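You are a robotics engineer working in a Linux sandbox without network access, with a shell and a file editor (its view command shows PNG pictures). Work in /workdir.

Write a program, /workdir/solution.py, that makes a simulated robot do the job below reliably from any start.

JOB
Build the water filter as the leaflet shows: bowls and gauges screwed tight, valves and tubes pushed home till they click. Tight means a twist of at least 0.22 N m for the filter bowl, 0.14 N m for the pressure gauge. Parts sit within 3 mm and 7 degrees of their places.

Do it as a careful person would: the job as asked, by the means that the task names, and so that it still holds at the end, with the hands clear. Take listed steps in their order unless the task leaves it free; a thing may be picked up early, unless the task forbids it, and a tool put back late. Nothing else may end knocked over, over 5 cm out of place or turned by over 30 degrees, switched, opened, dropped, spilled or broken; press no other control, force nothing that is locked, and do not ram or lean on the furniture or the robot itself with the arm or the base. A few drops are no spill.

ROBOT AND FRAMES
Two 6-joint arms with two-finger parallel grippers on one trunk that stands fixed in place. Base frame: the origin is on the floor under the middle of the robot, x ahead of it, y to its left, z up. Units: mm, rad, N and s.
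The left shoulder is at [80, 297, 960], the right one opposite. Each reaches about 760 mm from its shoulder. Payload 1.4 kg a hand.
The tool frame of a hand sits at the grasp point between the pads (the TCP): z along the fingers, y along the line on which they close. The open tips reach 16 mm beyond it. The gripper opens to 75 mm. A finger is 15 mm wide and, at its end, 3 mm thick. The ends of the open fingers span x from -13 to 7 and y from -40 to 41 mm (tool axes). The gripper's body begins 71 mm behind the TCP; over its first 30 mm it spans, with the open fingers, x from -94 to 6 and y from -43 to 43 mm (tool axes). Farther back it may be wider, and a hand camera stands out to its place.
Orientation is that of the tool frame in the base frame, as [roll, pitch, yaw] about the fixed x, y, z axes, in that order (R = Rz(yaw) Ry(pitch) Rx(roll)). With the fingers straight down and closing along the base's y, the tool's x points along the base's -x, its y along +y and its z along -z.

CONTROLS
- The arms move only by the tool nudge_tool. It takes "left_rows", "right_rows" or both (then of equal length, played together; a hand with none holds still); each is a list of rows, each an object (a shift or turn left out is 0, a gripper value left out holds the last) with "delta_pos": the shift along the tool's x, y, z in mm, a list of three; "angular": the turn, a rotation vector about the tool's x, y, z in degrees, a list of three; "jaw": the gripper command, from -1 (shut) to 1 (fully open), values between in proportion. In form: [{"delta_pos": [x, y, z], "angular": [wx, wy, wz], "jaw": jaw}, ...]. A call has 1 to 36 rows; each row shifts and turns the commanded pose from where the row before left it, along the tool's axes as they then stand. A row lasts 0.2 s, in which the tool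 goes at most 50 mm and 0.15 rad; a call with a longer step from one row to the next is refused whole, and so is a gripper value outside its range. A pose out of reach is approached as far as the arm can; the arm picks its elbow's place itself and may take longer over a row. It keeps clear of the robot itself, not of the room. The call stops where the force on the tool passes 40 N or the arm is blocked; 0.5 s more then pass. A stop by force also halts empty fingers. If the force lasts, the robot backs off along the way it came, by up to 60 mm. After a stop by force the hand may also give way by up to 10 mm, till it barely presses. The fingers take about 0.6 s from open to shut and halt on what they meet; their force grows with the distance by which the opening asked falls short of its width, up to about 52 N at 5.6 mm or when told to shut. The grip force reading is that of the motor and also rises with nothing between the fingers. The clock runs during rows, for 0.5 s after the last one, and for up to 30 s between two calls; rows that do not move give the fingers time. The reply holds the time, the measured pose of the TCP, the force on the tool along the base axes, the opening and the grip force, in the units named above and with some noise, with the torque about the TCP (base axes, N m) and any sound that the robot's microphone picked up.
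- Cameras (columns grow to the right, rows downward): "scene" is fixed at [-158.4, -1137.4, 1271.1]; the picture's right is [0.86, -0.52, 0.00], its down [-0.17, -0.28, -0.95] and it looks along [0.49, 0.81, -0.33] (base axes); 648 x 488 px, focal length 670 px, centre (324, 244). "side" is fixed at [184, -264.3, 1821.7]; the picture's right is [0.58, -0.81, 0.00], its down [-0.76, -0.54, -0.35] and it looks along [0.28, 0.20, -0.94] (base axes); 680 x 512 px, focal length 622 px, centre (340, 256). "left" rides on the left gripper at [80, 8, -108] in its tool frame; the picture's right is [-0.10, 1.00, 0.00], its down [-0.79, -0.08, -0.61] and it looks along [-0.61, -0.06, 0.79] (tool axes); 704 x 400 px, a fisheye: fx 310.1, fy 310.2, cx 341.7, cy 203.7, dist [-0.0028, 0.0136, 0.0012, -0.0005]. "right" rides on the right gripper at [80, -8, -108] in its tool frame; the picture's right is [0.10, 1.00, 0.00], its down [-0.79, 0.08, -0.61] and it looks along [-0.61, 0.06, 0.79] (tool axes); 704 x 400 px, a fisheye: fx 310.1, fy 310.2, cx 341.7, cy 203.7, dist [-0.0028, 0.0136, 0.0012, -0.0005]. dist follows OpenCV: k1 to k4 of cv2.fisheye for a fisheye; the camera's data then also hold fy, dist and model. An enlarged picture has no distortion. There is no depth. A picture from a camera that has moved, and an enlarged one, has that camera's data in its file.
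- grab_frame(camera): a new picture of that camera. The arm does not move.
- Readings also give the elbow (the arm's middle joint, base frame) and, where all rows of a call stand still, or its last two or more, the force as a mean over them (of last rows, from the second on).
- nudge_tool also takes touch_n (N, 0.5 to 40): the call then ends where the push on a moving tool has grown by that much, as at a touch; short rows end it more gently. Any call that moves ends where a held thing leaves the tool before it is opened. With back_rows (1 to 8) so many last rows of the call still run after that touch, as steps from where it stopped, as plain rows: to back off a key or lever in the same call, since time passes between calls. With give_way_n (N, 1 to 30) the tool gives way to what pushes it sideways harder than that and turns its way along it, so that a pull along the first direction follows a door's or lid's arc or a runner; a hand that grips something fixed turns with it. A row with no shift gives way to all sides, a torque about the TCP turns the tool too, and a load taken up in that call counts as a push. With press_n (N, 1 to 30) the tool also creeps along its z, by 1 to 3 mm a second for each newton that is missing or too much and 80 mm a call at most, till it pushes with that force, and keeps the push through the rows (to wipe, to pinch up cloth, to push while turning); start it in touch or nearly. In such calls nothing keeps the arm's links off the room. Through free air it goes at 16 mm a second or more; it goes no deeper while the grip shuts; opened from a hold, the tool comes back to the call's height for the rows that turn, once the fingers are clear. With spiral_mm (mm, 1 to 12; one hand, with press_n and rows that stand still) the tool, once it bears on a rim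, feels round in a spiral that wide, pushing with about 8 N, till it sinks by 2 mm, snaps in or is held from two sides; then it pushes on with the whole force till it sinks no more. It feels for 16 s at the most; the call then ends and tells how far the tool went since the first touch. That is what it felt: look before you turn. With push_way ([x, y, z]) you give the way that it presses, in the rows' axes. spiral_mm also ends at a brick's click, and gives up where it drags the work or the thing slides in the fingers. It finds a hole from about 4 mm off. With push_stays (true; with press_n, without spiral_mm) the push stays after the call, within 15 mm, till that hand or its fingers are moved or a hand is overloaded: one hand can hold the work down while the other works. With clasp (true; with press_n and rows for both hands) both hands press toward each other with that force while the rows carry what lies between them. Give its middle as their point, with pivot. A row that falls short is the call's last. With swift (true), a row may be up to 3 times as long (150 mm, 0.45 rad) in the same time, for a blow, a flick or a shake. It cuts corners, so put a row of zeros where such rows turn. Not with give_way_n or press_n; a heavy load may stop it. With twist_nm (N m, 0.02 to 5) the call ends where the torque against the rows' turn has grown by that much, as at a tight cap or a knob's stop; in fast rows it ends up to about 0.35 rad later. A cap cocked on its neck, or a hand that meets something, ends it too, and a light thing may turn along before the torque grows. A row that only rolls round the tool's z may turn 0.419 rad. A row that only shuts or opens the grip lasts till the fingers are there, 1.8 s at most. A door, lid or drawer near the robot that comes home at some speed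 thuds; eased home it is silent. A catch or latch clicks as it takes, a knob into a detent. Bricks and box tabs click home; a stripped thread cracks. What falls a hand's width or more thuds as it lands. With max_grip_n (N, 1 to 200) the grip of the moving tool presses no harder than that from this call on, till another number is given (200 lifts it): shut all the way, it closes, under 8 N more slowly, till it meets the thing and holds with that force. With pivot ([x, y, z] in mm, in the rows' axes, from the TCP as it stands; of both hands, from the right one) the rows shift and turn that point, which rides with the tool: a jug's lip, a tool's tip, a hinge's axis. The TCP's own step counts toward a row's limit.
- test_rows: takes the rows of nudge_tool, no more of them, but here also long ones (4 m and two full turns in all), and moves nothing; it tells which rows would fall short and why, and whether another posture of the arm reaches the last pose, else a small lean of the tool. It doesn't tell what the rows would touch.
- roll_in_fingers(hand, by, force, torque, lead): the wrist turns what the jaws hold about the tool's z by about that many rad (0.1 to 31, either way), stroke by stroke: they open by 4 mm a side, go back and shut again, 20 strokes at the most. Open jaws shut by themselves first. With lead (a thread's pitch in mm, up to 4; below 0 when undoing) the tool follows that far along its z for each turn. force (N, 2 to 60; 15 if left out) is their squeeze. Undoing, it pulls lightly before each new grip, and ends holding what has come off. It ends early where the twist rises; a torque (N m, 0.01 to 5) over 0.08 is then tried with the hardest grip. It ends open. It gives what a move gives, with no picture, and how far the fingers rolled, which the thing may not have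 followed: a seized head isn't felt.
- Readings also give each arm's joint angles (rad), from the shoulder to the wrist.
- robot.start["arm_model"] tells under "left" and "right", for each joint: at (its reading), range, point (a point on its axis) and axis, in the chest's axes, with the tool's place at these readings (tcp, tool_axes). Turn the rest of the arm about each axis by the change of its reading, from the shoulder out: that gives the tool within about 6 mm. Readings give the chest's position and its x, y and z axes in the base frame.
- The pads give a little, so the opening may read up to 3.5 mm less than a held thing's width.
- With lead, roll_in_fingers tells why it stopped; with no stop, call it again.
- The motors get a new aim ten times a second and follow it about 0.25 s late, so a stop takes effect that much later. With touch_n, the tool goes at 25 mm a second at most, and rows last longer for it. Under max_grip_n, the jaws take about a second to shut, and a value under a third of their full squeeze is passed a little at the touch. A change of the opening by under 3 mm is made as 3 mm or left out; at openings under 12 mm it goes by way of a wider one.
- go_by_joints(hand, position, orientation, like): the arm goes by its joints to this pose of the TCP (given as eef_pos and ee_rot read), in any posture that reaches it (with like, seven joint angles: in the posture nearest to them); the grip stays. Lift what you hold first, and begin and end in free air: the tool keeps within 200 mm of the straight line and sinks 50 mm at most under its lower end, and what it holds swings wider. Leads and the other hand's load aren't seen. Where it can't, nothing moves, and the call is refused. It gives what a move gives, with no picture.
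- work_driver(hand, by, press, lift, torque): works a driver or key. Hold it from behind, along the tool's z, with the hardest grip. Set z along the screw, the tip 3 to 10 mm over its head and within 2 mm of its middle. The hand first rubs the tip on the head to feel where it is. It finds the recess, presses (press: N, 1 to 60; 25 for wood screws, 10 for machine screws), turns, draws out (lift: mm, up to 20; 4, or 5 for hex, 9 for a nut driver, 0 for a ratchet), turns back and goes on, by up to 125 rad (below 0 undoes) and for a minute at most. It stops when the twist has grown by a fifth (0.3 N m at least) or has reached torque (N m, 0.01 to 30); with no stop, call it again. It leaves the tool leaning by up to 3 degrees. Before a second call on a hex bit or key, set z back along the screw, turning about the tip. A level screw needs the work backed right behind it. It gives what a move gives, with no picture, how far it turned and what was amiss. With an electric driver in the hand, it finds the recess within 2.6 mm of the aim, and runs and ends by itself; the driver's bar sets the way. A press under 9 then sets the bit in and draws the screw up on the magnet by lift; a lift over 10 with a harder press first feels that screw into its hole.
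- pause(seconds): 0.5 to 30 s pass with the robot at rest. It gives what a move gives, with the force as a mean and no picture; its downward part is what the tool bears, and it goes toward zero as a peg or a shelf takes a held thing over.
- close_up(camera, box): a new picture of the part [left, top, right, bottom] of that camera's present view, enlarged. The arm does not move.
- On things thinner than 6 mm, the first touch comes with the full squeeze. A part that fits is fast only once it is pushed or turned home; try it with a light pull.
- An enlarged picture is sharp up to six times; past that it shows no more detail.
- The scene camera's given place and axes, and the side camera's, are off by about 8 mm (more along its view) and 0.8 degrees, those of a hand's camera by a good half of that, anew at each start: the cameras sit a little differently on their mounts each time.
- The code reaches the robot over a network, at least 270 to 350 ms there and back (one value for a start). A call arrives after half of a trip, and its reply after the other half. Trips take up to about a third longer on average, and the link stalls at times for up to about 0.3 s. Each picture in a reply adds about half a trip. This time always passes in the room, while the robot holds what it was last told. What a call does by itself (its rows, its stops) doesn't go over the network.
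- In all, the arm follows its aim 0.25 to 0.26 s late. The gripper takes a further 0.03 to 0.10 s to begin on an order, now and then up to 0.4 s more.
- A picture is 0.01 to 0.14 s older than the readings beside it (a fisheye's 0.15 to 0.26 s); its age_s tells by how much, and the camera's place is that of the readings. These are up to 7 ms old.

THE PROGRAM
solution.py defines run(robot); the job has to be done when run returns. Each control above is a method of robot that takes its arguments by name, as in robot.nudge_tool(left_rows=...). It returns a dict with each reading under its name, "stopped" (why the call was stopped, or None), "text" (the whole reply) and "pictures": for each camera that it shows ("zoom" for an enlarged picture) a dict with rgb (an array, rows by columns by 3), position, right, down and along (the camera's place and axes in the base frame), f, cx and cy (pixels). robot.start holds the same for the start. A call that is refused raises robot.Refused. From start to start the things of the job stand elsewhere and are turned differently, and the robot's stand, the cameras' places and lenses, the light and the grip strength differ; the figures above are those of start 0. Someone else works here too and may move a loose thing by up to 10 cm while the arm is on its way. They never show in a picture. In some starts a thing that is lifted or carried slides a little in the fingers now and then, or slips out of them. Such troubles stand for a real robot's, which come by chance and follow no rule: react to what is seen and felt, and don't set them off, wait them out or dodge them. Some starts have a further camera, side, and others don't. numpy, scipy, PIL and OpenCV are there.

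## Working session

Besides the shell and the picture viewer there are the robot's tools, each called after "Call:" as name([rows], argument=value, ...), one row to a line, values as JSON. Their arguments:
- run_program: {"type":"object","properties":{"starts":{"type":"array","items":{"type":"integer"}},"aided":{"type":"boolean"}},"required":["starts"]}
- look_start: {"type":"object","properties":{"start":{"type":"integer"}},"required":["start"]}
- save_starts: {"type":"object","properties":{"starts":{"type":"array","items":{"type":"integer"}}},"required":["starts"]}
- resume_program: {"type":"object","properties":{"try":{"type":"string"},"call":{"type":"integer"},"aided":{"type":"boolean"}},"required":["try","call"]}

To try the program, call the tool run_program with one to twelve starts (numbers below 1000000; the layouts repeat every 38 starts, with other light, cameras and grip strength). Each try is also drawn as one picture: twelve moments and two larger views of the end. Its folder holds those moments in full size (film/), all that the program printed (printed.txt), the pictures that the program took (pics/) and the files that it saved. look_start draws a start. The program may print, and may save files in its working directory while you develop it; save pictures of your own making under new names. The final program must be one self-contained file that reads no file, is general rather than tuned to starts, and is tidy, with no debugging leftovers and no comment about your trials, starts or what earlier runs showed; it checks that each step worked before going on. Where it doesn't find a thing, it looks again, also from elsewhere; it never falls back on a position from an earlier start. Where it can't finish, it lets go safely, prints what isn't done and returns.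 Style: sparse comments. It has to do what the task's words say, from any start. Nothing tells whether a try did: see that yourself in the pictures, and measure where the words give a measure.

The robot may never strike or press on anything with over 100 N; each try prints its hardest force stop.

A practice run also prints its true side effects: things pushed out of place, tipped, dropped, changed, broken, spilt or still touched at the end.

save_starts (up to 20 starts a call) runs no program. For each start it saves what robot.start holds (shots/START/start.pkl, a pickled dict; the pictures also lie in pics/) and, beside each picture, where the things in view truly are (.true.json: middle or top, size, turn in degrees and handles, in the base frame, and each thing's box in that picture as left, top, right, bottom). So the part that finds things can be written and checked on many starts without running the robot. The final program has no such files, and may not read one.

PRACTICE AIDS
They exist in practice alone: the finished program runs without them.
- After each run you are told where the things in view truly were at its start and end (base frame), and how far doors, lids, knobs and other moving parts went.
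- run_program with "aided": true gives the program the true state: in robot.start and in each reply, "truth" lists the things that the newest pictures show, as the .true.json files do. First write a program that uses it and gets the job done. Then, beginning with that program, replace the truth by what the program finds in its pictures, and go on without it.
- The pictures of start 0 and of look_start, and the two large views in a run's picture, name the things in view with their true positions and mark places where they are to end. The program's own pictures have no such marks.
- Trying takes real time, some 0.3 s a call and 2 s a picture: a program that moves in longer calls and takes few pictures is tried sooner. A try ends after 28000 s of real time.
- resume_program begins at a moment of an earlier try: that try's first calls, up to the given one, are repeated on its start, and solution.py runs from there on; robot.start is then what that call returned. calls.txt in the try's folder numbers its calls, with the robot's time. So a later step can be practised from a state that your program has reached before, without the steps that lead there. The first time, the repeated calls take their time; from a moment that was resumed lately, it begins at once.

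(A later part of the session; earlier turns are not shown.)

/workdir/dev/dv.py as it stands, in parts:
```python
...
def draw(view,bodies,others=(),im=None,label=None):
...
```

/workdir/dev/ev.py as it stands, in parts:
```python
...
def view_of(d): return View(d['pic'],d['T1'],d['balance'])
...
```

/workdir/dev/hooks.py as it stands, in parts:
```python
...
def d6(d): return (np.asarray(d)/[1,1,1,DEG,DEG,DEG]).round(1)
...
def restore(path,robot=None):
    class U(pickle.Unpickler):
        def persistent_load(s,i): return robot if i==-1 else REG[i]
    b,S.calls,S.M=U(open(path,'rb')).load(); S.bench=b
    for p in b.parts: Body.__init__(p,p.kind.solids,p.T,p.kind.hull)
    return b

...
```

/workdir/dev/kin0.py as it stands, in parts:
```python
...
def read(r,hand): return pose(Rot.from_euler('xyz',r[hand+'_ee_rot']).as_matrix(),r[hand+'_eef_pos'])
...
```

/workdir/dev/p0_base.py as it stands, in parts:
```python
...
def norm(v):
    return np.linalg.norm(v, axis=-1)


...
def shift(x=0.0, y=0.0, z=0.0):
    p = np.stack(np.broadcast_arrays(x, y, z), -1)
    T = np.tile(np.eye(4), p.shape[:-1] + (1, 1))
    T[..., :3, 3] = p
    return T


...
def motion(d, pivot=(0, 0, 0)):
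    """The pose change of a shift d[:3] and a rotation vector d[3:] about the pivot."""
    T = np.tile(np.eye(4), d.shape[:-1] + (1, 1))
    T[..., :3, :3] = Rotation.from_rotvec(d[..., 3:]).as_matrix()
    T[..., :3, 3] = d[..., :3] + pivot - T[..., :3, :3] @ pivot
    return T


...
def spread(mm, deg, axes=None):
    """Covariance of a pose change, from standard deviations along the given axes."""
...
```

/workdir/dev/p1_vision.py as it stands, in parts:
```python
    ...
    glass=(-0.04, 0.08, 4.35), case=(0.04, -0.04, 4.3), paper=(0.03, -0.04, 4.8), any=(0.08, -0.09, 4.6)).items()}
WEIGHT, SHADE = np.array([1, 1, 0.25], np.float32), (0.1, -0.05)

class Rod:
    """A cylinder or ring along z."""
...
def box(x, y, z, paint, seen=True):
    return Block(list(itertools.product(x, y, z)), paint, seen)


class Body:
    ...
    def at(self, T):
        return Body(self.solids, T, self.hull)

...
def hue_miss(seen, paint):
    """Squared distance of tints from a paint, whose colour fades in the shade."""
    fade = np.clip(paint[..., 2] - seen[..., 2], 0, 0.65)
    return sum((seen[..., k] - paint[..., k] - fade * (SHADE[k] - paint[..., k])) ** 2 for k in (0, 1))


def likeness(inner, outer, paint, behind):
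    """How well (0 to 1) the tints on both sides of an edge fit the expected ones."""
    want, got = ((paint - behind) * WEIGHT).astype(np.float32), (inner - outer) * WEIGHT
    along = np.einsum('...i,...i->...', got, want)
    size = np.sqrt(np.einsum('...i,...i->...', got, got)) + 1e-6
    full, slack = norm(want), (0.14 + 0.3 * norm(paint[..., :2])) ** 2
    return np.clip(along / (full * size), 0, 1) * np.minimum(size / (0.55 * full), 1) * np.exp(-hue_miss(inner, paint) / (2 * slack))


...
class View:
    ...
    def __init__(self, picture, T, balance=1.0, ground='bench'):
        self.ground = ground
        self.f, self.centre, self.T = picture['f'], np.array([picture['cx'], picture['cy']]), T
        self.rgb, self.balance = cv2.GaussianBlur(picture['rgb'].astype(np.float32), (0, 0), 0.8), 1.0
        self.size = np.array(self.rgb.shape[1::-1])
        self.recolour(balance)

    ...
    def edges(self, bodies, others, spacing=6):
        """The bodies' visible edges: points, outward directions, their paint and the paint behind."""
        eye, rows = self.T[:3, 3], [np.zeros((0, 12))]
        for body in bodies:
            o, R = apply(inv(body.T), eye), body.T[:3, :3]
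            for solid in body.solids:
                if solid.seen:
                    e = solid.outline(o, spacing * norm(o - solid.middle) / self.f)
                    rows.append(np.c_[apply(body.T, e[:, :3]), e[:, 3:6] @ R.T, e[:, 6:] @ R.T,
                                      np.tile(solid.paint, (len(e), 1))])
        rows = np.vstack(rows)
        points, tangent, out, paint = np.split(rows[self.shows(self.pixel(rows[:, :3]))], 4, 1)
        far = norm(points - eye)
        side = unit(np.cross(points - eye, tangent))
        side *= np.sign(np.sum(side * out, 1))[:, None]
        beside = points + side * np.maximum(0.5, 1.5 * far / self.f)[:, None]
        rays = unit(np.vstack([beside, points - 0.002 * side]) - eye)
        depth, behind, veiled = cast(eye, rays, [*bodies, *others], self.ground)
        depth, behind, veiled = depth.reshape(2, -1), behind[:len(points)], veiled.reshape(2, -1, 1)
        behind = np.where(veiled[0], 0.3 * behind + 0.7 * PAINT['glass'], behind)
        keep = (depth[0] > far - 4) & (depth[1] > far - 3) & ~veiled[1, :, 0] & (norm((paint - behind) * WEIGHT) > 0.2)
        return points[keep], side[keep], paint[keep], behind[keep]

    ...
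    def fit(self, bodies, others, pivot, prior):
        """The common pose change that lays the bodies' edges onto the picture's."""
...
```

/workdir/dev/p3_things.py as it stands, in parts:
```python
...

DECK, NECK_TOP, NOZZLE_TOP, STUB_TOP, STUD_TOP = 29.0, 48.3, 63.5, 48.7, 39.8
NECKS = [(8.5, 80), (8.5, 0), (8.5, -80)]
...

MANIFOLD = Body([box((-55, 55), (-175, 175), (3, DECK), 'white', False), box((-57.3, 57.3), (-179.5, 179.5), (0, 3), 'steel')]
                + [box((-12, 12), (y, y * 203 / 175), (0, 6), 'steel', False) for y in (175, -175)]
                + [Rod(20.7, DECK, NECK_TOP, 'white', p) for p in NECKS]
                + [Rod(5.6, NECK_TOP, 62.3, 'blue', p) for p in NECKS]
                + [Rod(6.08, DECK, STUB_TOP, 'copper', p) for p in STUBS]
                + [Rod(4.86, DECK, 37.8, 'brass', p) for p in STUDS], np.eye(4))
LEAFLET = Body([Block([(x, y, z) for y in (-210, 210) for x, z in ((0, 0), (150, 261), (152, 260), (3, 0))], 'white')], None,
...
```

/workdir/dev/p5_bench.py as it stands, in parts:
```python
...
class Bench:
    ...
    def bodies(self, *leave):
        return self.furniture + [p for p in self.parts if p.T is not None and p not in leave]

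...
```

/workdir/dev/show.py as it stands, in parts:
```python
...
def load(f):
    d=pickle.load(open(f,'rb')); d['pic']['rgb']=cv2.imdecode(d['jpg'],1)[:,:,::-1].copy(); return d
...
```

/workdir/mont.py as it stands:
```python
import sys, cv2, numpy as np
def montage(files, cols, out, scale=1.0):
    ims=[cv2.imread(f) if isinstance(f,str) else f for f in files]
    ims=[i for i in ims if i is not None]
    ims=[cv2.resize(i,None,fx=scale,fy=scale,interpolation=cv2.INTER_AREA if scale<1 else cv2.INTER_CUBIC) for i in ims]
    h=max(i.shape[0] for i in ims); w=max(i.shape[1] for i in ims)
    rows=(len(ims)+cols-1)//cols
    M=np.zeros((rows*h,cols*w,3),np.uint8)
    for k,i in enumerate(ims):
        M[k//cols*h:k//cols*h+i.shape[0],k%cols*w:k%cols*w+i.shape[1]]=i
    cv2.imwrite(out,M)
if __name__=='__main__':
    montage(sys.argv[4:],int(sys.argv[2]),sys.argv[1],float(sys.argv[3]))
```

```bash
cd /workdir/dev; cat p6_plan.py p7_hand.py hooks.py dv.py show.py pl1.py
```

```text
# ---------------------------------------------------------------- choosing grasps

STANDOFF, SPARE = 48.0, 13.0


class Seat:
    """Where a part is to end. Above that: where it enters its fitting, is brought in, and is let go."""

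    def __init__(self, kind, at, z, entry, lift, drop=0.0, twist=0.0):
        self.kind, self.T, self.part = kind, shift(*at, z), None
        self.entry, self.lift, self.drop, self.twist = entry, lift, drop, twist


def seats():
    """The leaflet's steps, in order."""
    return ([Seat(GASKET, p, DECK, 19.3, 45, drop=10) for p in NECKS]
            + [Seat(k, p, NECK_TOP, 15.2, 30) for k, p in zip(CARTRIDGES, NECKS)]
            + [Seat(BOWL, p, DECK + 6, 13.3, 112, twist=0.22) for p in NECKS]
            + [Seat(GAUGE, p, DECK, 10.8, 26, twist=0.14) for p in STUDS]
            + [Seat(k, p, DECK + 4, 15.7, 30) for k, p in zip(VALVES, STUBS)]
            + [Seat(k, p, DECK + 37, 15, 30) for k, p in zip(TUBES, STUBS)])


def penalty(value, bad, good):
    return np.where(value > bad, 3 * np.maximum((good - value) / (good - bad), 0) ** 2, np.inf)


@functools.cache
def possible(kind):
    """Which grasps leave the hand clear of the part itself."""
    free = np.zeros(kind.grasps.shape[:2], bool)
    for k, width in enumerate(kind.widths):
        poses = [(kind.grasps[k], width + 1, 0.2), (kind.grasps[k] @ shift(z=-15), width + SPARE, 1)]
        free[k] = np.all([clearance(apply(T, hand_balls(gap, 0)[:, :3]), hand_balls(gap, 0)[:, 3], [kind.at(np.eye(4))], -1e3) > least
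                          for T, gap, least in poses], 0)
    return free


class Planner:
    """Finds the way of a part to its seat, by up to two rests on the bench."""

    def __init__(self, bench, part):
        self.bench, self.part, self.kind = bench, part, part.kind
        steep = np.minimum(abs(self.kind.tilts), abs(np.pi - self.kind.tilts))
        self.each = (1 + 0.3 * steep ** 2)[:, None]

    def over_bench(self, T):
        balls = hand_balls(self.kind.widths.max() + SPARE, 0)
        low = (T @ self.kind.grasps)[..., 2, :] @ np.c_[balls[:, :3], np.ones(len(balls))].T - balls[:, 3]
        return possible(self.kind) & (low.min(-1) > 1)

    def reach(self, T, allowed, lift=30.0):
        """Cost of each hand, grip and heading for the part at T, by the joints alone."""
        cost, tools = np.full((2, *allowed.shape), np.inf), T @ self.kind.grasps[allowed]
        for side, arm in enumerate(self.bench.arms):
            margin = slack(arm.joints(tools))
            some = margin > 0.1
            for way in (shift(z=lift) @ tools[some], tools[some] @ shift(z=-STANDOFF)):
                margin[some] = np.minimum(margin[some], slack(arm.joints(way)) + 0.02)
            cost[side][allowed] = penalty(margin, 0.1, 0.45)
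        return cost

    def crowding(self, T, cost, ways):
        """Adds the cost of what stands near the hand at T and after these moves (up, back)."""
        bodies = self.bench.bodies(self.part) + [WALL]
        for side, arm in enumerate(self.bench.arms):
            for width in np.unique(self.kind.widths):
                some = np.isfinite(cost[side]) & (self.kind.widths == width)[:, None]
                if some.any():
                    tools = T @ self.kind.grasps[some]
                    room = [clearance(*arm.balls(arm.joints(shift(z=up) @ tools @ shift(z=-back)), width + (SPARE if up == 0 else 0)),
                                      bodies, -4, 12) for up, back in ways]
                    cost[side][some] += penalty(np.min(room, 0), 1.5, 10)
        return cost

    def handling(self, T, lift=30.0):
        ways = [(0, 0), (0, STANDOFF / 2), (0, STANDOFF), (lift / 2, 0), (lift, 0)]
        return self.crowding(T, self.reach(T, self.over_bench(T), lift), ways)

    def turnable(self, T):
        """Cost of holding the part at T, and for how many steps of heading a hand can turn it clockwise from there."""
        cost = self.crowding(T, self.reach(T, self.over_bench(T), 8.0), [(0, 0)])
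        return cost, np.cumprod([np.roll(cost, k, -1) < 3 for k in range(1, 8)], 0).sum(0)

    def finishing(self, seat):
        cost = self.handling(shift(z=seat.drop) @ seat.T, seat.lift - seat.drop) + 1.5 * self.each
        if seat.twist:
            steps = self.turnable(seat.T)[1]
            cost += np.where(steps > 1, 9 / np.maximum(steps, 1), np.inf) + 5 * (self.kind.widths > 45)[:, None]
        return cost

    def rests(self, lying):
        """Free places to put the part down: poses, their rough costs, and the cost of using them."""
        kind, radius = self.kind, self.kind.radius if lying else self.kind.widths.max() / 2
        step = 90 if lying else 40
        x, y = grid(np.arange(BENCH_X[0] + radius + 22, 200, step), np.arange(-480, 481, step + 10))
        room = clearance(np.c_[x, y, 0 * x + 3][:, None], radius, self.bench.bodies(self.part), -1e3, 60)
        ways = [rz(a) @ rest for rest in kind.rests if rest[2, 2] < 0.5 for a in HEADINGS[::2]] if lying else [shift()]
        for way in ways:
            allowed = self.over_bench(way) if lying or kind.round else np.repeat(self.over_bench(way).any(1)[:, None], 24, 1)
            for k in np.flatnonzero(room > 16):
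                T = shift(x[k], y[k]) @ way
                cost, price = self.reach(T, allowed), 1 + lying + 20 / room[k] + 8 * (kind in TUBES)
                for j in range(0, 24, 24 if lying or kind.round else 2):
                    yield T @ rz(HEADINGS[j]), np.where(self.over_bench(way) if j == 0 else possible(kind), np.roll(cost, -j, -1), np.inf), price

    def plan(self, seat):
        """The next move: total cost, arm, grip, and the headings and pose for taking and leaving."""
        def least(cost):
            return cost.min(-1, keepdims=True) if self.kind.round else cost

        start, end = self.handling(self.part.T), self.finishing(seat)
        poses, costs, prices, exact = [seat.T], [end], [0.0], {0}
        for wider in (None, False, True):
            for T, cost, price in self.rests(wider) if wider is not None else []:
                if np.isfinite(cost).any():
                    poses.append(T), costs.append(cost.astype(np.float32)), prices.append(price)
            table = np.array([least(c) for c in costs], np.float32)
            for _ in range(80):
                # onward[n][k]: the least cost from resting at place k, with n more moves at most
                onward = [np.r_[0, [np.inf] * (len(poses) - 1)]]
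                leave = [table[0]]
                for _ in range(2):
                    onward.append(np.r_[0, (table[1:] + self.each + leave[-1]).min((1, 2, 3), initial=np.inf) + prices[1:]])
                    leave.append((table + onward[-1][:, None, None, None]).min(0))
                here, way = least(start), []
                for n in (2, 1, 0):
                    total = here + self.each + leave[n]
                    grip = np.unravel_index(np.argmin(total), total.shape)
                    way.append((total[grip], grip, int(np.argmin(table[(slice(None), *grip)] + onward[n]))))
                    here = table[way[-1][2]]
                    if way[-1][2] == 0:
                        break
                rough = {k for *_, k in way} - exact
                if not rough or np.isinf(way[0][0]):
                    break
                for k in rough:
                    costs[k] = self.handling(poses[k])
                    table[k] = least(costs[k])
                exact |= rough
            total, (side, grip, heading), k = way[0]
            if not rough and total < least(end).min() + {None: 4.5, False: 11, True: np.inf}[wider]:
                take, put = (c[side, grip].argmin() if self.kind.round else heading for c in (start, costs[k]))
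                return total, self.bench.arms[side], grip, take, put, None if k == 0 else poses[k]
        raise Trouble('no way to take it there')


# ---------------------------------------------------------------- handling

class Hands(Bench):
    """Takes parts, carries them and puts them down."""

    def refresh(self, arm, part):
        """Looks at a part and its neighbours from above. Returns whether any has been moved."""
        near = [p for p in self.parts if p.T is not None and not p.fitted and norm(p.centre - part.centre) < 170]
        before = [p.centre for p in near]
        self.face(arm, part.centre, 250)
        view = arm.look(corners(part.centre, 150))
        self.review(arm, view)
        for p in sorted(near, key=lambda p: p is part):
            if p.T is not None:
                p.doubt = 3.0
                self.see(arm, view, p, [p.T], 0.6, 0.7)
        return any(p.T is None or norm(p.centre - c) > 4 for p, c in zip(near, before))

    def take(self, arm, part, grip, heading):
        kind, grasp, back = part.kind, part.kind.grasps[grip, heading], shift(z=-STANDOFF)
        self.use(arm)
        self.travel(arm, arm.joints(part.T @ grasp @ back), min(kind.widths[grip] + SPARE, OPEN))
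        for part.doubt in (4.0, 1.5, 1.0):
            arm.settle(part.T @ grasp @ back, 3.0)
            if not self.see(arm, arm.look(corners(part.centre, 1.1 * part.radius + 12)), part, [part.T]):
                part.T = None
                raise Trouble(f'the {kind.name} is not where it was')
            if part.doubt < 4 and norm(between(arm.T, part.T @ grasp @ back)[:3]) < 5:
                break
        goal = part.T @ grasp
        arm.settle(goal @ shift(z=-14), 1.5)
        arm.settle(goal, 1.0)
        arm.grip(kind.force)
        arm.load, part.T = (part, inv(arm.T) @ part.T), None
        if not kind.widths[grip] * (0.5 if kind is GASKET else 0.95) - 4 < arm.gap < kind.widths[grip] + 4:
            raise Trouble(f'the fingers missed the {kind.name}')
        arm.line(shift(z=30) @ arm.T)

    def see_held(self, arm, view, mm, deg):
        """Corrects how the part lies in the fingers."""
        part, held = arm.load
        T = arm.T @ held
        prior = spread(mm, deg, arm.T)
        if part.kind.round:
            keep = np.eye(6) - np.outer(np.r_[0, 0, 0, T[:3, 2]], np.r_[0, 0, 0, T[:3, 2]])
            prior = keep @ prior @ keep
        view.T = arm.camera(arm.x)
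        fit = view.fit([part.at(T)], self.bodies() + arm.own()[:1], arm.T[:3, 3], prior)
        if fit.share > 0.45 and fit.count > 30:
            arm.load = part, inv(arm.T) @ motion(fit.step, arm.T[:3, 3]) @ T
        return fit.share > 0.45 and fit.count > 30

    def look_held(self, arm, extra=()):
        part, held = arm.load
        return arm.look(np.vstack([apply(arm.T @ held, part_balls(part.kind)[:, :3]), corners(arm.T[:3, 3], 35), *extra]))

    def let_go(self, arm):
        """Opens the fingers a little and backs them off."""
        (part, held), arm.load = arm.load, None
        part.T = arm.T @ held
        arm.play([arm.command] * 2, min(arm.gap + SPARE + 2, OPEN))
        arm.line(arm.T @ shift(z=-STANDOFF))

    def put_down(self, arm, T):
        part = arm.load[0]
        self.travel(arm, arm.joints(shift(z=30) @ T @ inv(arm.load[1])))
        self.see_held(arm, self.look_held(arm), [1, 0.5, 1], [1, 3, 1])
        arm.settle(shift(z=10) @ T @ inv(arm.load[1]), 2.0)
        arm.line(shift(z=-6) @ T @ inv(arm.load[1]), 2.0, touch_n=3.0, free=False)
        self.let_go(arm)
        part.T, part.doubt = shift(*(part.T - T)[:2, 3]) @ T, 3.0

    def align(self, arm, goal, tolerance=1.0):
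        """Brings the held part to a pose over the manifold, by looking at both."""
        for turn in range(5):
            arm.settle(goal @ inv(arm.load[1]), 2.5 if turn == 0 else tolerance, arm.load[1][:3, 3])
            view = self.look_held(arm, [corners(goal[:3, 3] - 25 * Z, 70)])
            seen = self.fix(arm, view, goal[:3, 3])
            self.see_held(arm, view, [1, 0.5, 1], [1, 2, 1])
            miss = between(arm.T @ arm.load[1], goal)
            if turn and seen and norm(miss[:2]) < 1.3 * tolerance and norm(miss[3:5]) < 2 * DEG:
                return
        raise Trouble('the part could not be lined up')


import dv, os, time, pickle, functools
from dv import *
class S: out=None; n=0; calls=0; t0=time.time(); sim=0; truth=None; M=None; pic=None; fits=[]; quiet=False; lastview=None; bench=None
def say(*a): print(f'[{S.calls:4d} {time.time()-S.t0:5.0f}s]',*a,flush=True,file=S.out)
def d6(d): return (np.asarray(d)/[1,1,1,DEG,DEG,DEG]).round(1)
class Spy:
    def __init__(s,robot):
        S.out=open('log.txt','a'); s.r=robot; s.start=robot.start; s.Refused=robot.Refused; os.makedirs('rec',exist_ok=True); s.took(robot.start)
    def took(s,r):
        if 'truth' in r:
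            S.truth=r['truth']
            g=[t['centre'] for t in r['truth'] if 'gasket' in t['name']]
            if S.M is None and len(g)==3: S.M=np.mean(g,0)*[1,1,0]+[150,0,740]
    def __getattr__(s,name):
        def call(**kw):
            r=getattr(s.r,name)(**kw); S.calls+=1; s.took(r)
            if r.get('stopped'): say('   STOP',name,str(r['stopped'])[:200])
            snd=[l for l in r.get('text','').splitlines() if 'sound' in l.lower() or 'microphone' in l.lower()]
            if snd: say('   SOUND',snd)
            S.last=r
            if name=='close_up': S.pic=r['pictures']['zoom']
            return r
        return call
def flush():
    if S.lastview is None: return
    v,meta=S.lastview; S.lastview=None
    meta['fits']=S.fits; S.fits=[]; meta['T1']=v.T; meta['balance']=v.balance
    pickle.dump(meta,open(f'rec/{meta["n"]:04d}.pkl','wb'))
def hook(cls,name):
    def deco(f):
        old=getattr(cls,name); setattr(cls,name,lambda *a,**k: f(old,*a,**k)); return f
    return deco
@hook(Arm,'look')
def _(old,arm,*a,**k):
    flush(); v=old(arm,*a,**k); p=S.pic
    S.lastview=v,dict(n=S.calls,pic={k:x for k,x in p.items() if k!='rgb'},jpg=cv2.imencode('.jpg',p['rgb'][:,:,::-1],[cv2.IMWRITE_JPEG_QUALITY,96,cv2.IMWRITE_JPEG_SAMPLING_FACTOR,cv2.IMWRITE_JPEG_SAMPLING_FACTOR_444])[1],
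        T0=v.T,hand=arm.name,tool=arm.T,gap=arm.gap,truth=S.truth,M=S.M,q=arm.q,x=arm.x,P=arm.P,parts=[(q.kind.name,q.T,q.fitted) for q in S.bench.parts] if S.bench else None)
    return v
@hook(View,'fit')
def _(old,v,bodies,others,pivot,prior,*a,**k):
    F=old(v,bodies,others,pivot,prior,*a,**k)
    P,s,pa,pb=v.edges([b.at(motion(F.step,pivot)@b.T) for b in bodies],others)
    name=next((k.name for k in KINDS if k.solids is bodies[0].solids),'manifold' if bodies[0].solids is MANIFOLD.solids else 'other')
    if len(P):
        off,like,n=v.offsets(P,s,pa,pb,3); S.fits.append((name,F.share,F.count,v.pixel(P).astype(np.float32),(abs(off)<1.3+v.f/1500)&(like>0.35)))
    if not S.quiet: say(f'      fit {name} share {F.share:.2f} n {F.count} step',d6(F.step),'sd',d6(np.sqrt(np.diag(prior))),f'f {v.f:.0f}')
    return F
KINDS=[GASKET,BOWL,GAUGE,*CARTRIDGES,*VALVES,*TUBES]
def compare(part):
    if S.truth is None or S.M is None or part.T is None: return ''
    c=apply(part.T,[0,0,part.kind.height/2]); ts=[t for t in S.truth if part.kind.name in t['name']]
    if not ts: return 'no truth'
    t=min(ts,key=lambda t:norm(np.array(t['centre'])-S.M-c))
    return f"err {(c-(np.array(t['centre'])-S.M)).round(1)} yaw {np.arctan2(part.T[1,2],part.T[0,2])/DEG:.0f}/{t['yaw']} tilt {np.arccos(np.clip(part.T[2,2],-1,1))/DEG:.1f}/{t['tilt']}"
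@hook(Bench,'see')
def _(old,b,arm,view,part,*a,**k):
    r=old(b,arm,view,part,*a,**k); say('   see',part.kind.name,r,(part.centre.round(1),compare(part)) if r else ''); return r
@hook(Bench,'__init__')
def _(old,b,*a): old(b,*a); S.bench=b
@hook(Bench,'route')
def _(old,b,*a):
    t=time.time(); r=old(b,*a)
    if time.time()-t>0.5 or len(r)>1: say('   route',len(r),f'{time.time()-t:.1f}s')
    return r
def state(arm): return ' '.join(f'{n} {(arm.x[s]/([1,1,1,DEG,DEG,DEG] if n in("base","mount") else DEG)).round(2)}' for n,s in dict(base=BASE,off=OFFSET,sag=SAG,lash=LASH,mount=MOUNT).items())
import io
REG=[*KINDS,*[k.solids for k in KINDS],*[k.hull for k in KINDS],MANIFOLD,LEAFLET.solids,LEAFLET.hull,RACK.solids,HOLDER.solids]
def save(b):
    class P(pickle.Pickler):
        def persistent_id(s,o):
            if isinstance(o,Spy): return -1
            return next((i for i,r in enumerate(REG) if r is o),None) if isinstance(o,(list,Body)) else None
    for a in b.arms: a.reply={k:v for k,v in a.reply.items() if k!='pictures'}
    with open(f'state{S.calls:04d}.pkl','wb') as f: P(f).dump((b,S.calls,S.M))
def restore(path,robot=None):
    class U(pickle.Unpickler):
        def persistent_load(s,i): return robot if i==-1 else REG[i]
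    b,S.calls,S.M=U(open(path,'rb')).load(); S.bench=b
    for p in b.parts: Body.__init__(p,p.kind.solids,p.T,p.kind.hull)
    return b

def resume(robot,run):
    spy=Spy(robot); b=restore(run if run.endswith('.pkl') else sorted(glob.glob(f'/workdir/runs/{run}*/state*.pkl'))[-1],spy)
    b.__class__=globals().get('Job',Hands); return b
def rel(arm):
    r=arm.reply; n=arm.name
    return f"F {np.round(r[n+'_contact_force'],1)} M {np.round(r[n+'_torque'],2)} gap {r[n+'_finger_gap']:.1f} grip {r[n+'_grasp_force']:.1f}"
def held(arm):
    p,G=arm.load; T=arm.T@G; q=Part(p.kind); q.T=T
    return f'held at {T[:3,3].round(1)} lean {(T[:2,2]/DEG).round(1)} '+compare(q)
def snap(arm,points):
    v=arm.look(points); return v

@hook(Arm,'grip')
def _(old,arm,*a,**k):
    r=old(arm,*a,**k); say('   grip',rel(arm)); return r
@hook(Arm,'settle')
def _(old,arm,goal,tol=1.0,point=(0,0,0),*a,**k):
    n=S.calls; r=old(arm,goal,tol,point,*a,**k)
    if S.calls>n and not S.quiet: say(f'      settle {S.calls-n} calls tol {tol} left',d6(between(arm.T@shift(*point),goal@shift(*point))))
    return r
@hook(Hands,'see_held')
def _(old,b,arm,*a,**k):
    r=old(b,arm,*a,**k); say('   see_held',r,held(arm)); return r

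@hook(Arm,'press')
def _(old,arm,*a,**k):
    T=arm.T; r=old(arm,*a,**k); say('   press',a,k,'went',d6(between(T,arm.T)),rel(arm),'|',arm.reply['text'].split('time:')[0][:300].replace('\n',' ')); return r
def truth_of(b,arm,part):
    if S.truth is None: return ''
    c=part.centre if part.T is not None else apply(arm.T@arm.load[1],part.middle)
    ts=[t for t in S.truth if part.kind.name in t['name']]
    if not ts: return 'no truth'
    t=min(ts,key=lambda t:norm(np.array(t['centre'])-S.M-c)); return f"TRUE {np.array(t['centre'])-S.M} yaw {t['yaw']} tilt {t['tilt']}"
import glob, os, pickle, sys, time
_here=os.path.dirname(os.path.abspath(__file__))
for _f in sorted(glob.glob(_here+'/p[0-9]*.py')):
    exec(compile(open(_f).read(),_f,'exec'))
sys.path.insert(0,_here+'/..')
from mont import montage
np.set_printoptions(suppress=True,precision=2,linewidth=170)
def camT(p):
    T=np.eye(4); T[:3,:3]=Rotation.from_matrix(np.array([p['right'],p['down'],p['along']]).T).as_matrix(); T[:3,3]=p['position']; return T
def draw(view,bodies,others=(),im=None,label=None):
    im=np.clip(view.rgb[:,:,::-1],0,255).astype(np.uint8).copy() if im is None else im
    P,s,a,b=view.edges(bodies,others)
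    if len(P):
        off,like,n=view.offsets(P,s,a,b,3)
        for uv,o,l in zip(view.pixel(P),off,like):
            cv2.circle(im,tuple(int(x) for x in np.round(uv*16)),20,(0,255,0) if abs(o)<1.5 and l>0.35 else (255,0,255),-1,cv2.LINE_AA,4)
    if label is not None: cv2.putText(im,str(label),(5,25),0,0.8,(0,255,255),2)
    return im
import sys,pickle,glob,cv2,numpy as np
sys.path.insert(0,'/workdir')
from mont import montage
# show.py RUN cols scale ids...   (an id picks the last picture at or before that call; suffix r = raw)
def load(f):
    d=pickle.load(open(f,'rb')); d['pic']['rgb']=cv2.imdecode(d['jpg'],1)[:,:,::-1].copy(); return d
def files(run): return sorted(glob.glob(glob.glob(f'/workdir/runs/{run}*')[0]+'/rec/*.pkl'))
if __name__=='__main__':
    ims=[]
    for a in sys.argv[4:]:
        run,a=a.split(':') if ':' in a else (sys.argv[1],a)
        f=[f for f in files(run) if int(f[-8:-4])<=int(a.rstrip('r'))][-1]; d=load(f)
        im=np.clip(d['pic']['rgb']*np.float32(d['balance'])*1.15,0,255).astype(np.uint8)[:,:,::-1].copy()
        if not a.endswith('r'):
            best={}
            for x in d['fits']:
                if x[0] not in best or x[1]>best[x[0]][1] or x[0]=='manifold': best[x[0]]=x
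            for k,(name,share,count,uv,ok) in enumerate(best.values()):
                for p,o in zip(uv,ok): cv2.circle(im,tuple(int(x) for x in np.round(p*16)),22,(0,255,0) if o else (255,0,255),-1,cv2.LINE_AA,4)
                cv2.putText(im,f'{name} {share:.2f} {count}',(5,55+22*k),0,0.65,(0,255,255),2)
        cv2.putText(im,f'{d["n"]} {d["hand"]}',(5,28),0,0.9,(0,255,255),2); ims.append(im)
    montage(ims,int(sys.argv[2]),'/tmp/m.png',float(sys.argv[3]))
from ev import *
import json
def layout(n):
    st=pickle.load(open(f'/workdir/shots/{n}/start.pkl','rb'))
    seen={}
    for f in glob.glob(f'/workdir/shots/{n}/pics/*.true.json'):
        j=json.load(open(f)); j=j if isinstance(j,list) else j.get('things',j)
        for t in j: seen[t['name'],tuple(t['centre'])]=t
    truth=list(seen.values()); g=[t['centre'] for t in truth if 'gasket' in t['name']]
    M=np.array([g[0][0]+150,0,740.]); tb=[t for t in truth if 'tube' in t['name']]; M[1]=tb[0]['centre'][1]+365
    class R: pass
    r=R(); r.start=st; b=Bench(r); b.parts=true_parts(truth,M)
    for a in b.arms: a.x[:2]=540-M[0],-M[1]; a.q=b.rest_pose(a)
    b.find_furniture(); b.floor=0; b.M=M
    return b
if __name__=='__main__':
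  for n in map(int,sys.argv[1:]):
    b=layout(n); print('layout',n,b.M,len(b.parts))
    for seat in seats():
        ps=[p for p in b.parts if p.kind is seat.kind and not p.fitted]
        if not ps: print('  missing',seat.kind.name); continue
        p=min(ps,key=lambda p:norm(p.centre-seat.T[:3,3])); t=time.time(); line=f'  {seat.kind.name:20s} at {p.centre[:2].round()}'
        try:
            for i in range(4):
                c,arm,g,take,put,rest=Planner(b,p).plan(seat)
                line+=f' | c{c:.1f} {arm.name[0]} h{p.kind.levels[g]:.0f} t{p.kind.tilts[g]/DEG:.0f} {take*15}>{put*15} '+('seat' if rest is None else f'{rest[:2,3].round()}{"L" if abs(rest[2,2])<.5 else ""}')
                if rest is None: break
                p.T=rest
        except Trouble as e: line+=' FAIL'
        print(line,f'{time.time()-t:.1f}s',flush=True); p.T=seat.T; p.fitted=True
```

View /workdir/start0/pics/000_side.png

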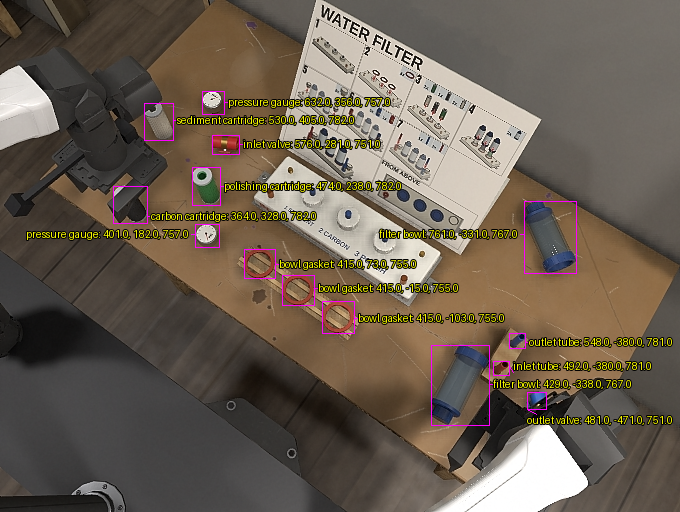

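View /workdir/start0/pics/000_scene.png

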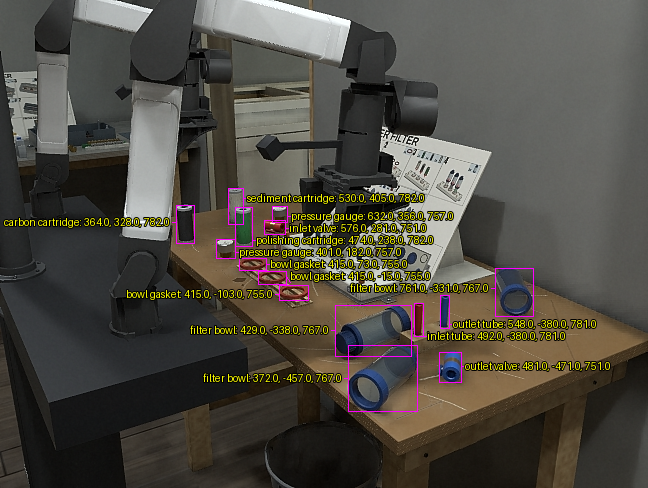

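```bash
cd /workdir; ls runs/019_start38 runs/019_start38/rec | head -60; cut -c1-220 runs/019_start38/log.txt | grep -v "fit \|settle" | head -60; cat dev/k1.py; cat dev/ev.py
```

```text
runs/019_start38:
calls.txt
film
film.png
log.txt
pics
printed.txt
rec
solution.py
state0218.pkl
state0229.pkl
state0267.pkl
state0278.pkl

runs/019_start38/rec:
0189.pkl
0192.pkl
0205.pkl
0210.pkl
0218.pkl
0222.pkl
0225.pkl
0229.pkl
0232.pkl
0233.pkl
0243.pkl
0248.pkl
0252.pkl
0258.pkl
0267.pkl
0271.pkl
0274.pkl
0278.pkl
0281.pkl
0283.pkl
0294.pkl
0301.pkl
0307.pkl
0316.pkl
0323.pkl
0327.pkl
[ 184   111s] plan sediment cartridge left 9 0 0
[ 189   118s]    see sediment cartridge True (array([-38.3, 423.1,  42.7]), 'err [-3.3  3.1  0.7] yaw -141/81.0 tilt 0.5/0')
[ 192   121s]    see sediment cartridge True (array([-38.4, 423.6,  42.6]), 'err [-3.4  3.6  0.6] yaw -158/81.0 tilt 0.7/0')
[ 203   129s]    grip F [ 1.8  1.2 -0.2] M [ 0.03  0.06 -0.03] gap 33.4 grip 52.2
[ 205   132s]    see_held True held at [-42.6 422.5  25.3] lean [1.8 0.1] err [-3.2  3.5  0.8] yaw 2/81.0 tilt 1.8/1
[ 205   133s]    route 3 0.1s
[ 210   143s]    see_held False held at [11.8 77.6 66.7] lean [-0.4  0.3] err [-1.5  0.8  0.2] yaw 137/81.0 tilt 0.5/1
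[ 218   154s]    see_held False held at [ 9.4 79.5 65.8] lean [-0.1 -0.2] err [-1.6  0.3  0.3] yaw -105/80.0 tilt 0.2/1
[ 219   156s]    STOP nudge_tool stopped in row 3 (left hand): the force on the tool changed by as much as was asked; the commanded pose now lies on the row's line, as far along as the tool got
[ 219   156s] held at [ 9.1 79.9 65.4] lean [-0.  -0.3] err [-2.9  1.7 -1.1] yaw -95/80.0 tilt 0.3/1 F [-3.3  1.3 -0.7] M [-0.01  0.02  0.  ] gap 33.4 grip 51.5
[ 220   173s]    press (10,) {'spiral_mm': 4} went [ 0.1  0.5 -3.4 -1.7 -3.3  0.2] F [ 0.7  0.1 13.4] M [ 0.17  0.36 -0.07] gap 33.4 grip 51.6 | 
[ 222   176s] held at [14.2 77.6 62.8] lean [-3.5  1.6] err [-2.4  1.8 -3.8] yaw 156/80.0 tilt 3.9/4
[ 223   179s]    press (25, 10) {} went [13.4 -0.9 -6.3 -0.3 -4.   0.9] F [-3.8  1.6 20.2] M [0.3  0.61 0.04] gap 33.3 grip 52.0 | 
[ 225   181s] held at [34.7 75.5 56.4] lean [-7.9  1.9] err [ 3.8  0.9 -8.5] yaw 166/76.0 tilt 8.2/10
[ 229   186s] TRUE [72. 26. 32.] yaw -178.0 tilt 91
[ 229   186s] plan carbon cartridge left 10 4 0
[ 229   186s]    route 3 0.2s
[ 232   190s]    see carbon cartridge True (array([-201.5,  343.4,   43.7]), 'err [-0.5  0.4  1.7] yaw -48/160.0 tilt 0.9/0')
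[ 233   191s]    see carbon cartridge True (array([-201.6,  343.4,   43.8]), 'err [-0.6  0.4  1.8] yaw -51/160.0 tilt 0.9/0')
[ 240   197s]    grip F [ 1.1 -0.1  0.2] M [0.02 0.03 0.04] gap 33.4 grip 51.9
[ 243   201s]    see_held True held at [-205.5  343.1   30. ] lean [ 1.6 -0.6] err [ 0.7 -0.3  1.5] yaw -20/160.0 tilt 1.7/1
[ 243   201s]    route 3 0.4s
[ 248   212s]    see_held True held at [10.5 -0.6 67.6] lean [-1.2 -0.3] err [ 0.6  0.2 -0.9] yaw -168/104.0 tilt 1.3/1
[ 252   217s]    see_held True held at [11.4 -1.1 67.8] lean [-0.3 -0.1] err [ 0.3 -0.1 -1.7] yaw -164/104.0 tilt 0.3/0
[ 258   224s]    see_held True held at [11.5 -0.9 68.9] lean [-0.3  0.1] err [-0.7  0.1 -0.6] yaw 166/104.0 tilt 0.3/0
[ 267   234s]    see_held True held at [ 9.7  0.7 68.9] lean [ 0.1 -0.3] err [-0.2  0.5 -1.6] yaw -67/104.0 tilt 0.3/1
[ 268   235s]    STOP nudge_tool stopped in row 3 (left hand): the force on the tool changed by as much as was asked; the commanded pose now lies on the row's line, as far along as the tool got
[ 268   235s] held at [ 6.   3.5 62.1] lean [ 0.8 -0.8] err [-1.4  1.  -2.4] yaw -43/104.0 tilt 1.1/1 F [ 9.9 -6.6 -1.2] M [0.01 0.07 0.  ] gap 33.1 grip 49.4
[ 269   254s]    press (10,) {'spiral_mm': 4} went [  2.1  -1.  -16.4  -0.   -0.3  -0.2] F [-2.8 -1.3 11.3] M [0.14 0.26 0.16] gap 33.1 grip 50.0 | 
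[ 271   257s] held at [ 9.4  1.8 46. ] lean [ 0.3 -0.7] err [ 0.6  2.3 -4.5] yaw -64/103.0 tilt 0.7/1
[ 272   261s]    press (25, 10) {} went [-0.4  1.2 -4.5  0.9 -0.5  0.2] F [-14.9   5.4  23.9] M [0.09 0.53 0.04] gap 33.1 grip 49.6 | 
[ 274   263s] held at [10.5  2.8 41.9] lean [-0.3 -1.5] err [ 1.2  2.7 -8.6] yaw -103/103.0 tilt 1.5/1
[ 278   267s] TRUE [ 8.  0. 92.] yaw 104.0 tilt 0
[ 278   268s] plan polishing cartridge left 11 0 20
[ 278   268s]    route 3 0.3s
[ 281   272s]    see polishing cartridge True (array([-90.2, 254.5,  43.6]), 'err [0.8 1.5 1.6] yaw -146/-152.0 tilt 0.2/0')
[ 283   274s]    see polishing cartridge True (array([-90.8, 254.5,  43.3]), 'err [0.2 1.5 1.3] yaw -162/-152.0 tilt 0.5/0')
[ 292   281s]    grip F [ 1.8  0.7 -0.7] M [-0.08 -0.05  0.  ] gap 33.9 grip 51.8
[ 294   284s]    see_held True held at [-94.7 255.8  24.7] lean [ 1.  -0.5] err [ 1.   1.4 -0.8] yaw -28/-152.0 tilt 1.1/1
[ 294   284s]    route 3 0.2s
[ 301   298s]    see_held True held at [ 13.2 -81.1  64.7] lean [-0.8  0.2] err [ 0.6  0.  -1.8] yaw 164/143.0 tilt 0.9/1
[ 307   305s]    see_held True held at [ 11.9 -82.3  69.2] lean [0.  0.6] err [ 0.9  0.1 -2.3] yaw 88/143.0 tilt 0.6/1
[ 316   316s]    see_held True held at [ 14.9 -81.7  70.7] lean [-0.5  1. ] err [ 0.5  0.1 -1.8] yaw 118/143.0 tilt 1.1/1
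[ 323   324s]    see_held True held at [ 13.5 -80.3  68.1] lean [0.  0.1] err [ 0.5 -0.2 -2.4] yaw 74/143.0 tilt 0.1/0
[ 327   329s]    see_held True held at [ 13.  -81.3  69.2] lean [-0.1  0.1] err [ 1.  -0.3 -2.3] yaw 134/143.0 tilt 0.1/0
from dv import *
rec=pickle.load(open('/workdir/runs/020_start38/comp.pkl','rb')); base=shift(60,300,960)
def jac(q):
    F=chain(base,q); p=F[-1][:3,3]
    return np.array([np.r_[np.cross(f[:3,:3]@a,p-f[:3,3])/1000,f[:3,:3]@a] for f,a in zip(F,AXES)]).T
r0=rec[0]; print(r0['q']/DEG)
for r in rec[1:]:
    j,m=r['tag']; tau=jac(r['q']).T@np.r_[r['F'],r['M']]
    if m in (1,3,-1,-3): print(j,f'{m:2d}','dq',((r['q']-r0['q'])/DEG).round(2),'err',((r['cmd']-r['q'])/DEG).round(2),'tau',tau.round(2),'F',np.round(r['F'],0))
E=np.array([r['cmd']-r['q'] for r in rec]); Tau=np.array([jac(r['q']).T@np.r_[r['F'],r['M']] for r in rec])
for j in range(6):
    k,c=np.polyfit(E[:,j],Tau[:,j],1); print(j,'K',round(k,1),'c',round(c,2),'res',np.std(Tau[:,j]-k*E[:,j]-c).round(3))
from hooks import *
import show
S.quiet=True
def true_parts(truth,M):
    out=[]
    for t in truth:
        k=next((k for k in KINDS if k.name in t['name']),None)
        if k is None: continue
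        c=np.array(t['centre'])-M; p=Part(k)
        if abs(t['tilt']-90)<20:
            if k in VALVES:
                T=rz((t['yaw']+90)*DEG)@next(r for r in k.rests if r[2,2]<0.5); lever=T[:3,0]*-1
                p.T=shift(*(c-4*lever)[:2])@T
            else: p.T=shift(*c[:2])@rz(t['yaw']*DEG)@next(r for r in k.rests if r[2,2]<0.5)
        else: p.T=shift(*c[:2],c[2]-k.height/2)
        out.append(p)
    return out
def records(run):
    seen={}
    ds=[show.load(f) for f in show.files(run)]
    for d in ds:
        for t in d['truth'] or []:
            seen.setdefault((t['name'],tuple(np.round(np.array(t['centre'])/20))),t)
    for d in ds: d['all']=list(seen.values())
    return ds
def view_of(d): return View(d['pic'],d['T1'],d['balance'])
def hand_of(d): return [hand_body(d['gap']).at(d['T1']@inv(d['T0'])@d['tool'])]
```

```bash
cd /workdir/dev; python3 show.py 019 3 0.62 210 218 218r 267 267r 274r; grep -n "" ../runs/019_start38/calls.txt | sed -n '215,224p' | cut -c1-400
```

```text
215:215 337.3 s nudge_tool
216:216 338.6 s nudge_tool
217:217 338.9 s close_up
218:218 339.4 s close_up
219:219 341.2 s nudge_tool
220:220 359.1 s nudge_tool
221:221 359.5 s close_up
222:222 360.0 s close_up
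223:223 363.1 s nudge_tool
224:224 363.5 s close_up
```

View /tmp/m.png

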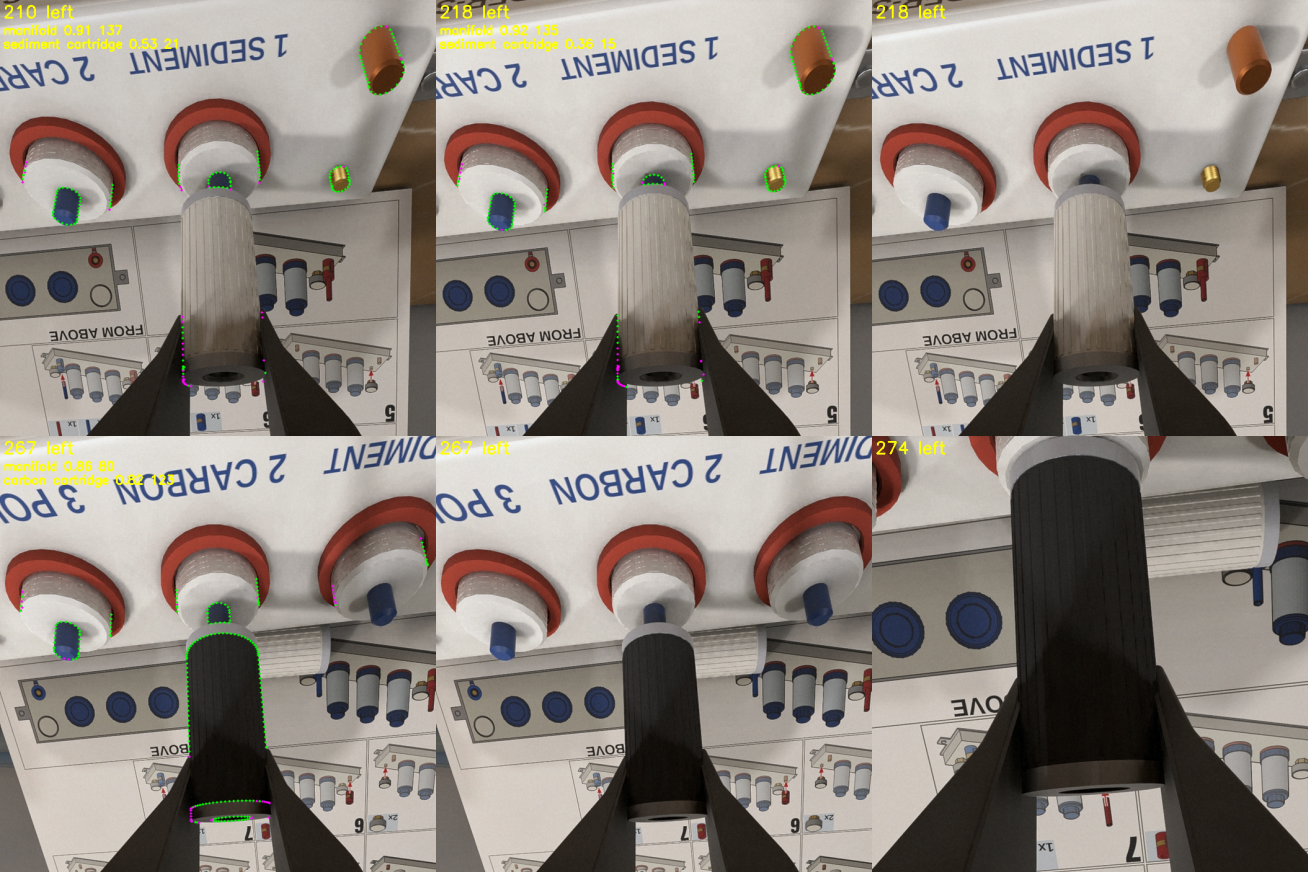

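```bash
cd /workdir/dev; mkdir -p /workdir/bak; cp -r /workdir/dev /workdir/bak/dev_a
python3 - <<'E'
import re
def sub(f,a,b,n=1):
    s=open(f).read(); assert s.count(a)>=1,(f,a); open(f,'w').write(s.replace(a,b) if n==0 else s.replace(a,b,n))
sub('p1_vision.py',"""    return np.clip(along / (full * size), 0, 1) * np.minimum(size / (0.55 * full), 1) * np.exp(-hue_miss(inner, paint) / (2 * slack))
""","""    # between like paints any step will do
    way = np.where(full < FAINT, 0.7, np.clip(along / (full * size + 1e-9), 0, 1))
    return way * np.minimum(size / (0.55 * np.maximum(full, 0.06)), 1) * np.exp(-hue_miss(inner, paint) / (2 * slack))
""")
sub('p1_vision.py',"WEIGHT, SHADE = np.array([1, 1, 0.25], np.float32), (0.1, -0.05)","WEIGHT, SHADE, FAINT = np.array([1, 1, 0.25], np.float32), (0.1, -0.05), 0.2")
sub('p1_vision.py',"        self.ground = ground\n","        self.ground, self.contrast = ground, FAINT\n")
sub('p1_vision.py',"(norm((paint - behind) * WEIGHT) > 0.2)","(norm((paint - behind) * WEIGHT) > self.contrast)")
sub('p3_things.py',"DECK, NECK_TOP, NOZZLE_TOP, STUB_TOP, STUD_TOP = 29.0, 48.3, 63.5, 48.7, 39.8","DECK, NECK_TOP, NOZZLE_TOP, STUB_TOP, STUD_TOP = 30.0, 49.4, 64.5, 49.7, 40.8")
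sub('p3_things.py',"(3, DECK), 'white', False), box((-57.3, 57.3), (-179.5, 179.5), (0, 3), 'steel')]","(4, DECK), 'white', False), box((-57.3, 57.3), (-179.5, 179.5), (1, 4), 'steel')]")
sub('p3_things.py',"(0, 6), 'steel', False)","(0, 7), 'steel', False)")
sub('p3_things.py',"Rod(5.6, NECK_TOP, 62.3, 'blue', p)","Rod(5.6, NECK_TOP, NOZZLE_TOP - 1.2, 'blue', p)")
sub('p3_things.py',"Rod(4.86, DECK, 37.8, 'brass', p)","Rod(4.86, DECK, STUD_TOP - 2, 'brass', p)")
E
cat > f3.py <<'E'
from ev import *
import hooks
# in-hand fit with faint edges, offline
b=restore('/workdir/runs/019_start38/state0218.pkl'); arm=b.arms[0]; part,held=arm.load
d=show.load('/workdir/runs/019_start38/rec/0218.pkl'); ims=[]
for c in (0.2,0.01):
  for dx in (0,2):
    v=view_of(d); v.contrast=c; T=shift(y=dx)@arm.T@held
    prior=spread([1,0.5,1],[1,2,1],arm.T)+spread(dx,0); keep=np.eye(6)-np.outer(np.r_[0,0,0,T[:3,2]],np.r_[0,0,0,T[:3,2]]); prior=keep@prior@keep
    F=v.fit([part.at(T)],b.bodies()+arm.own()[:1],arm.T[:3,3],prior); T2=motion(F.step,arm.T[:3,3])@T
    print(c,F.share,F.count,d6(F.step),T2[:3,3]); ims.append(draw(v,[part.at(T2)],b.bodies()+arm.own()[:1]))
montage(ims[2:],2,'/tmp/m.png',0.9)
E
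OMP_NUM_THREADS=1 python3 f3.py
```

```text
0.2 0.37209302325581395 16 [ 0.1  0.   0.1 -0.2  0.3  0. ] [ 9.04 79.34 65.92]
0.2 0.375 15 [-0.3 -0.5  0.1  0.1 -0.2 -0. ] [ 9.33 81.09 65.95]
0.01 0.8461538461538461 198 [ 0.8 -0.1 -1.5 -0.  -0.4 -0. ] [10.71 79.34 64.31]
0.01 0.8620689655172413 200 [ 1.1 -2.1 -1.6 -0.  -0.3 -0. ] [10.85 79.3  64.2 ]
```

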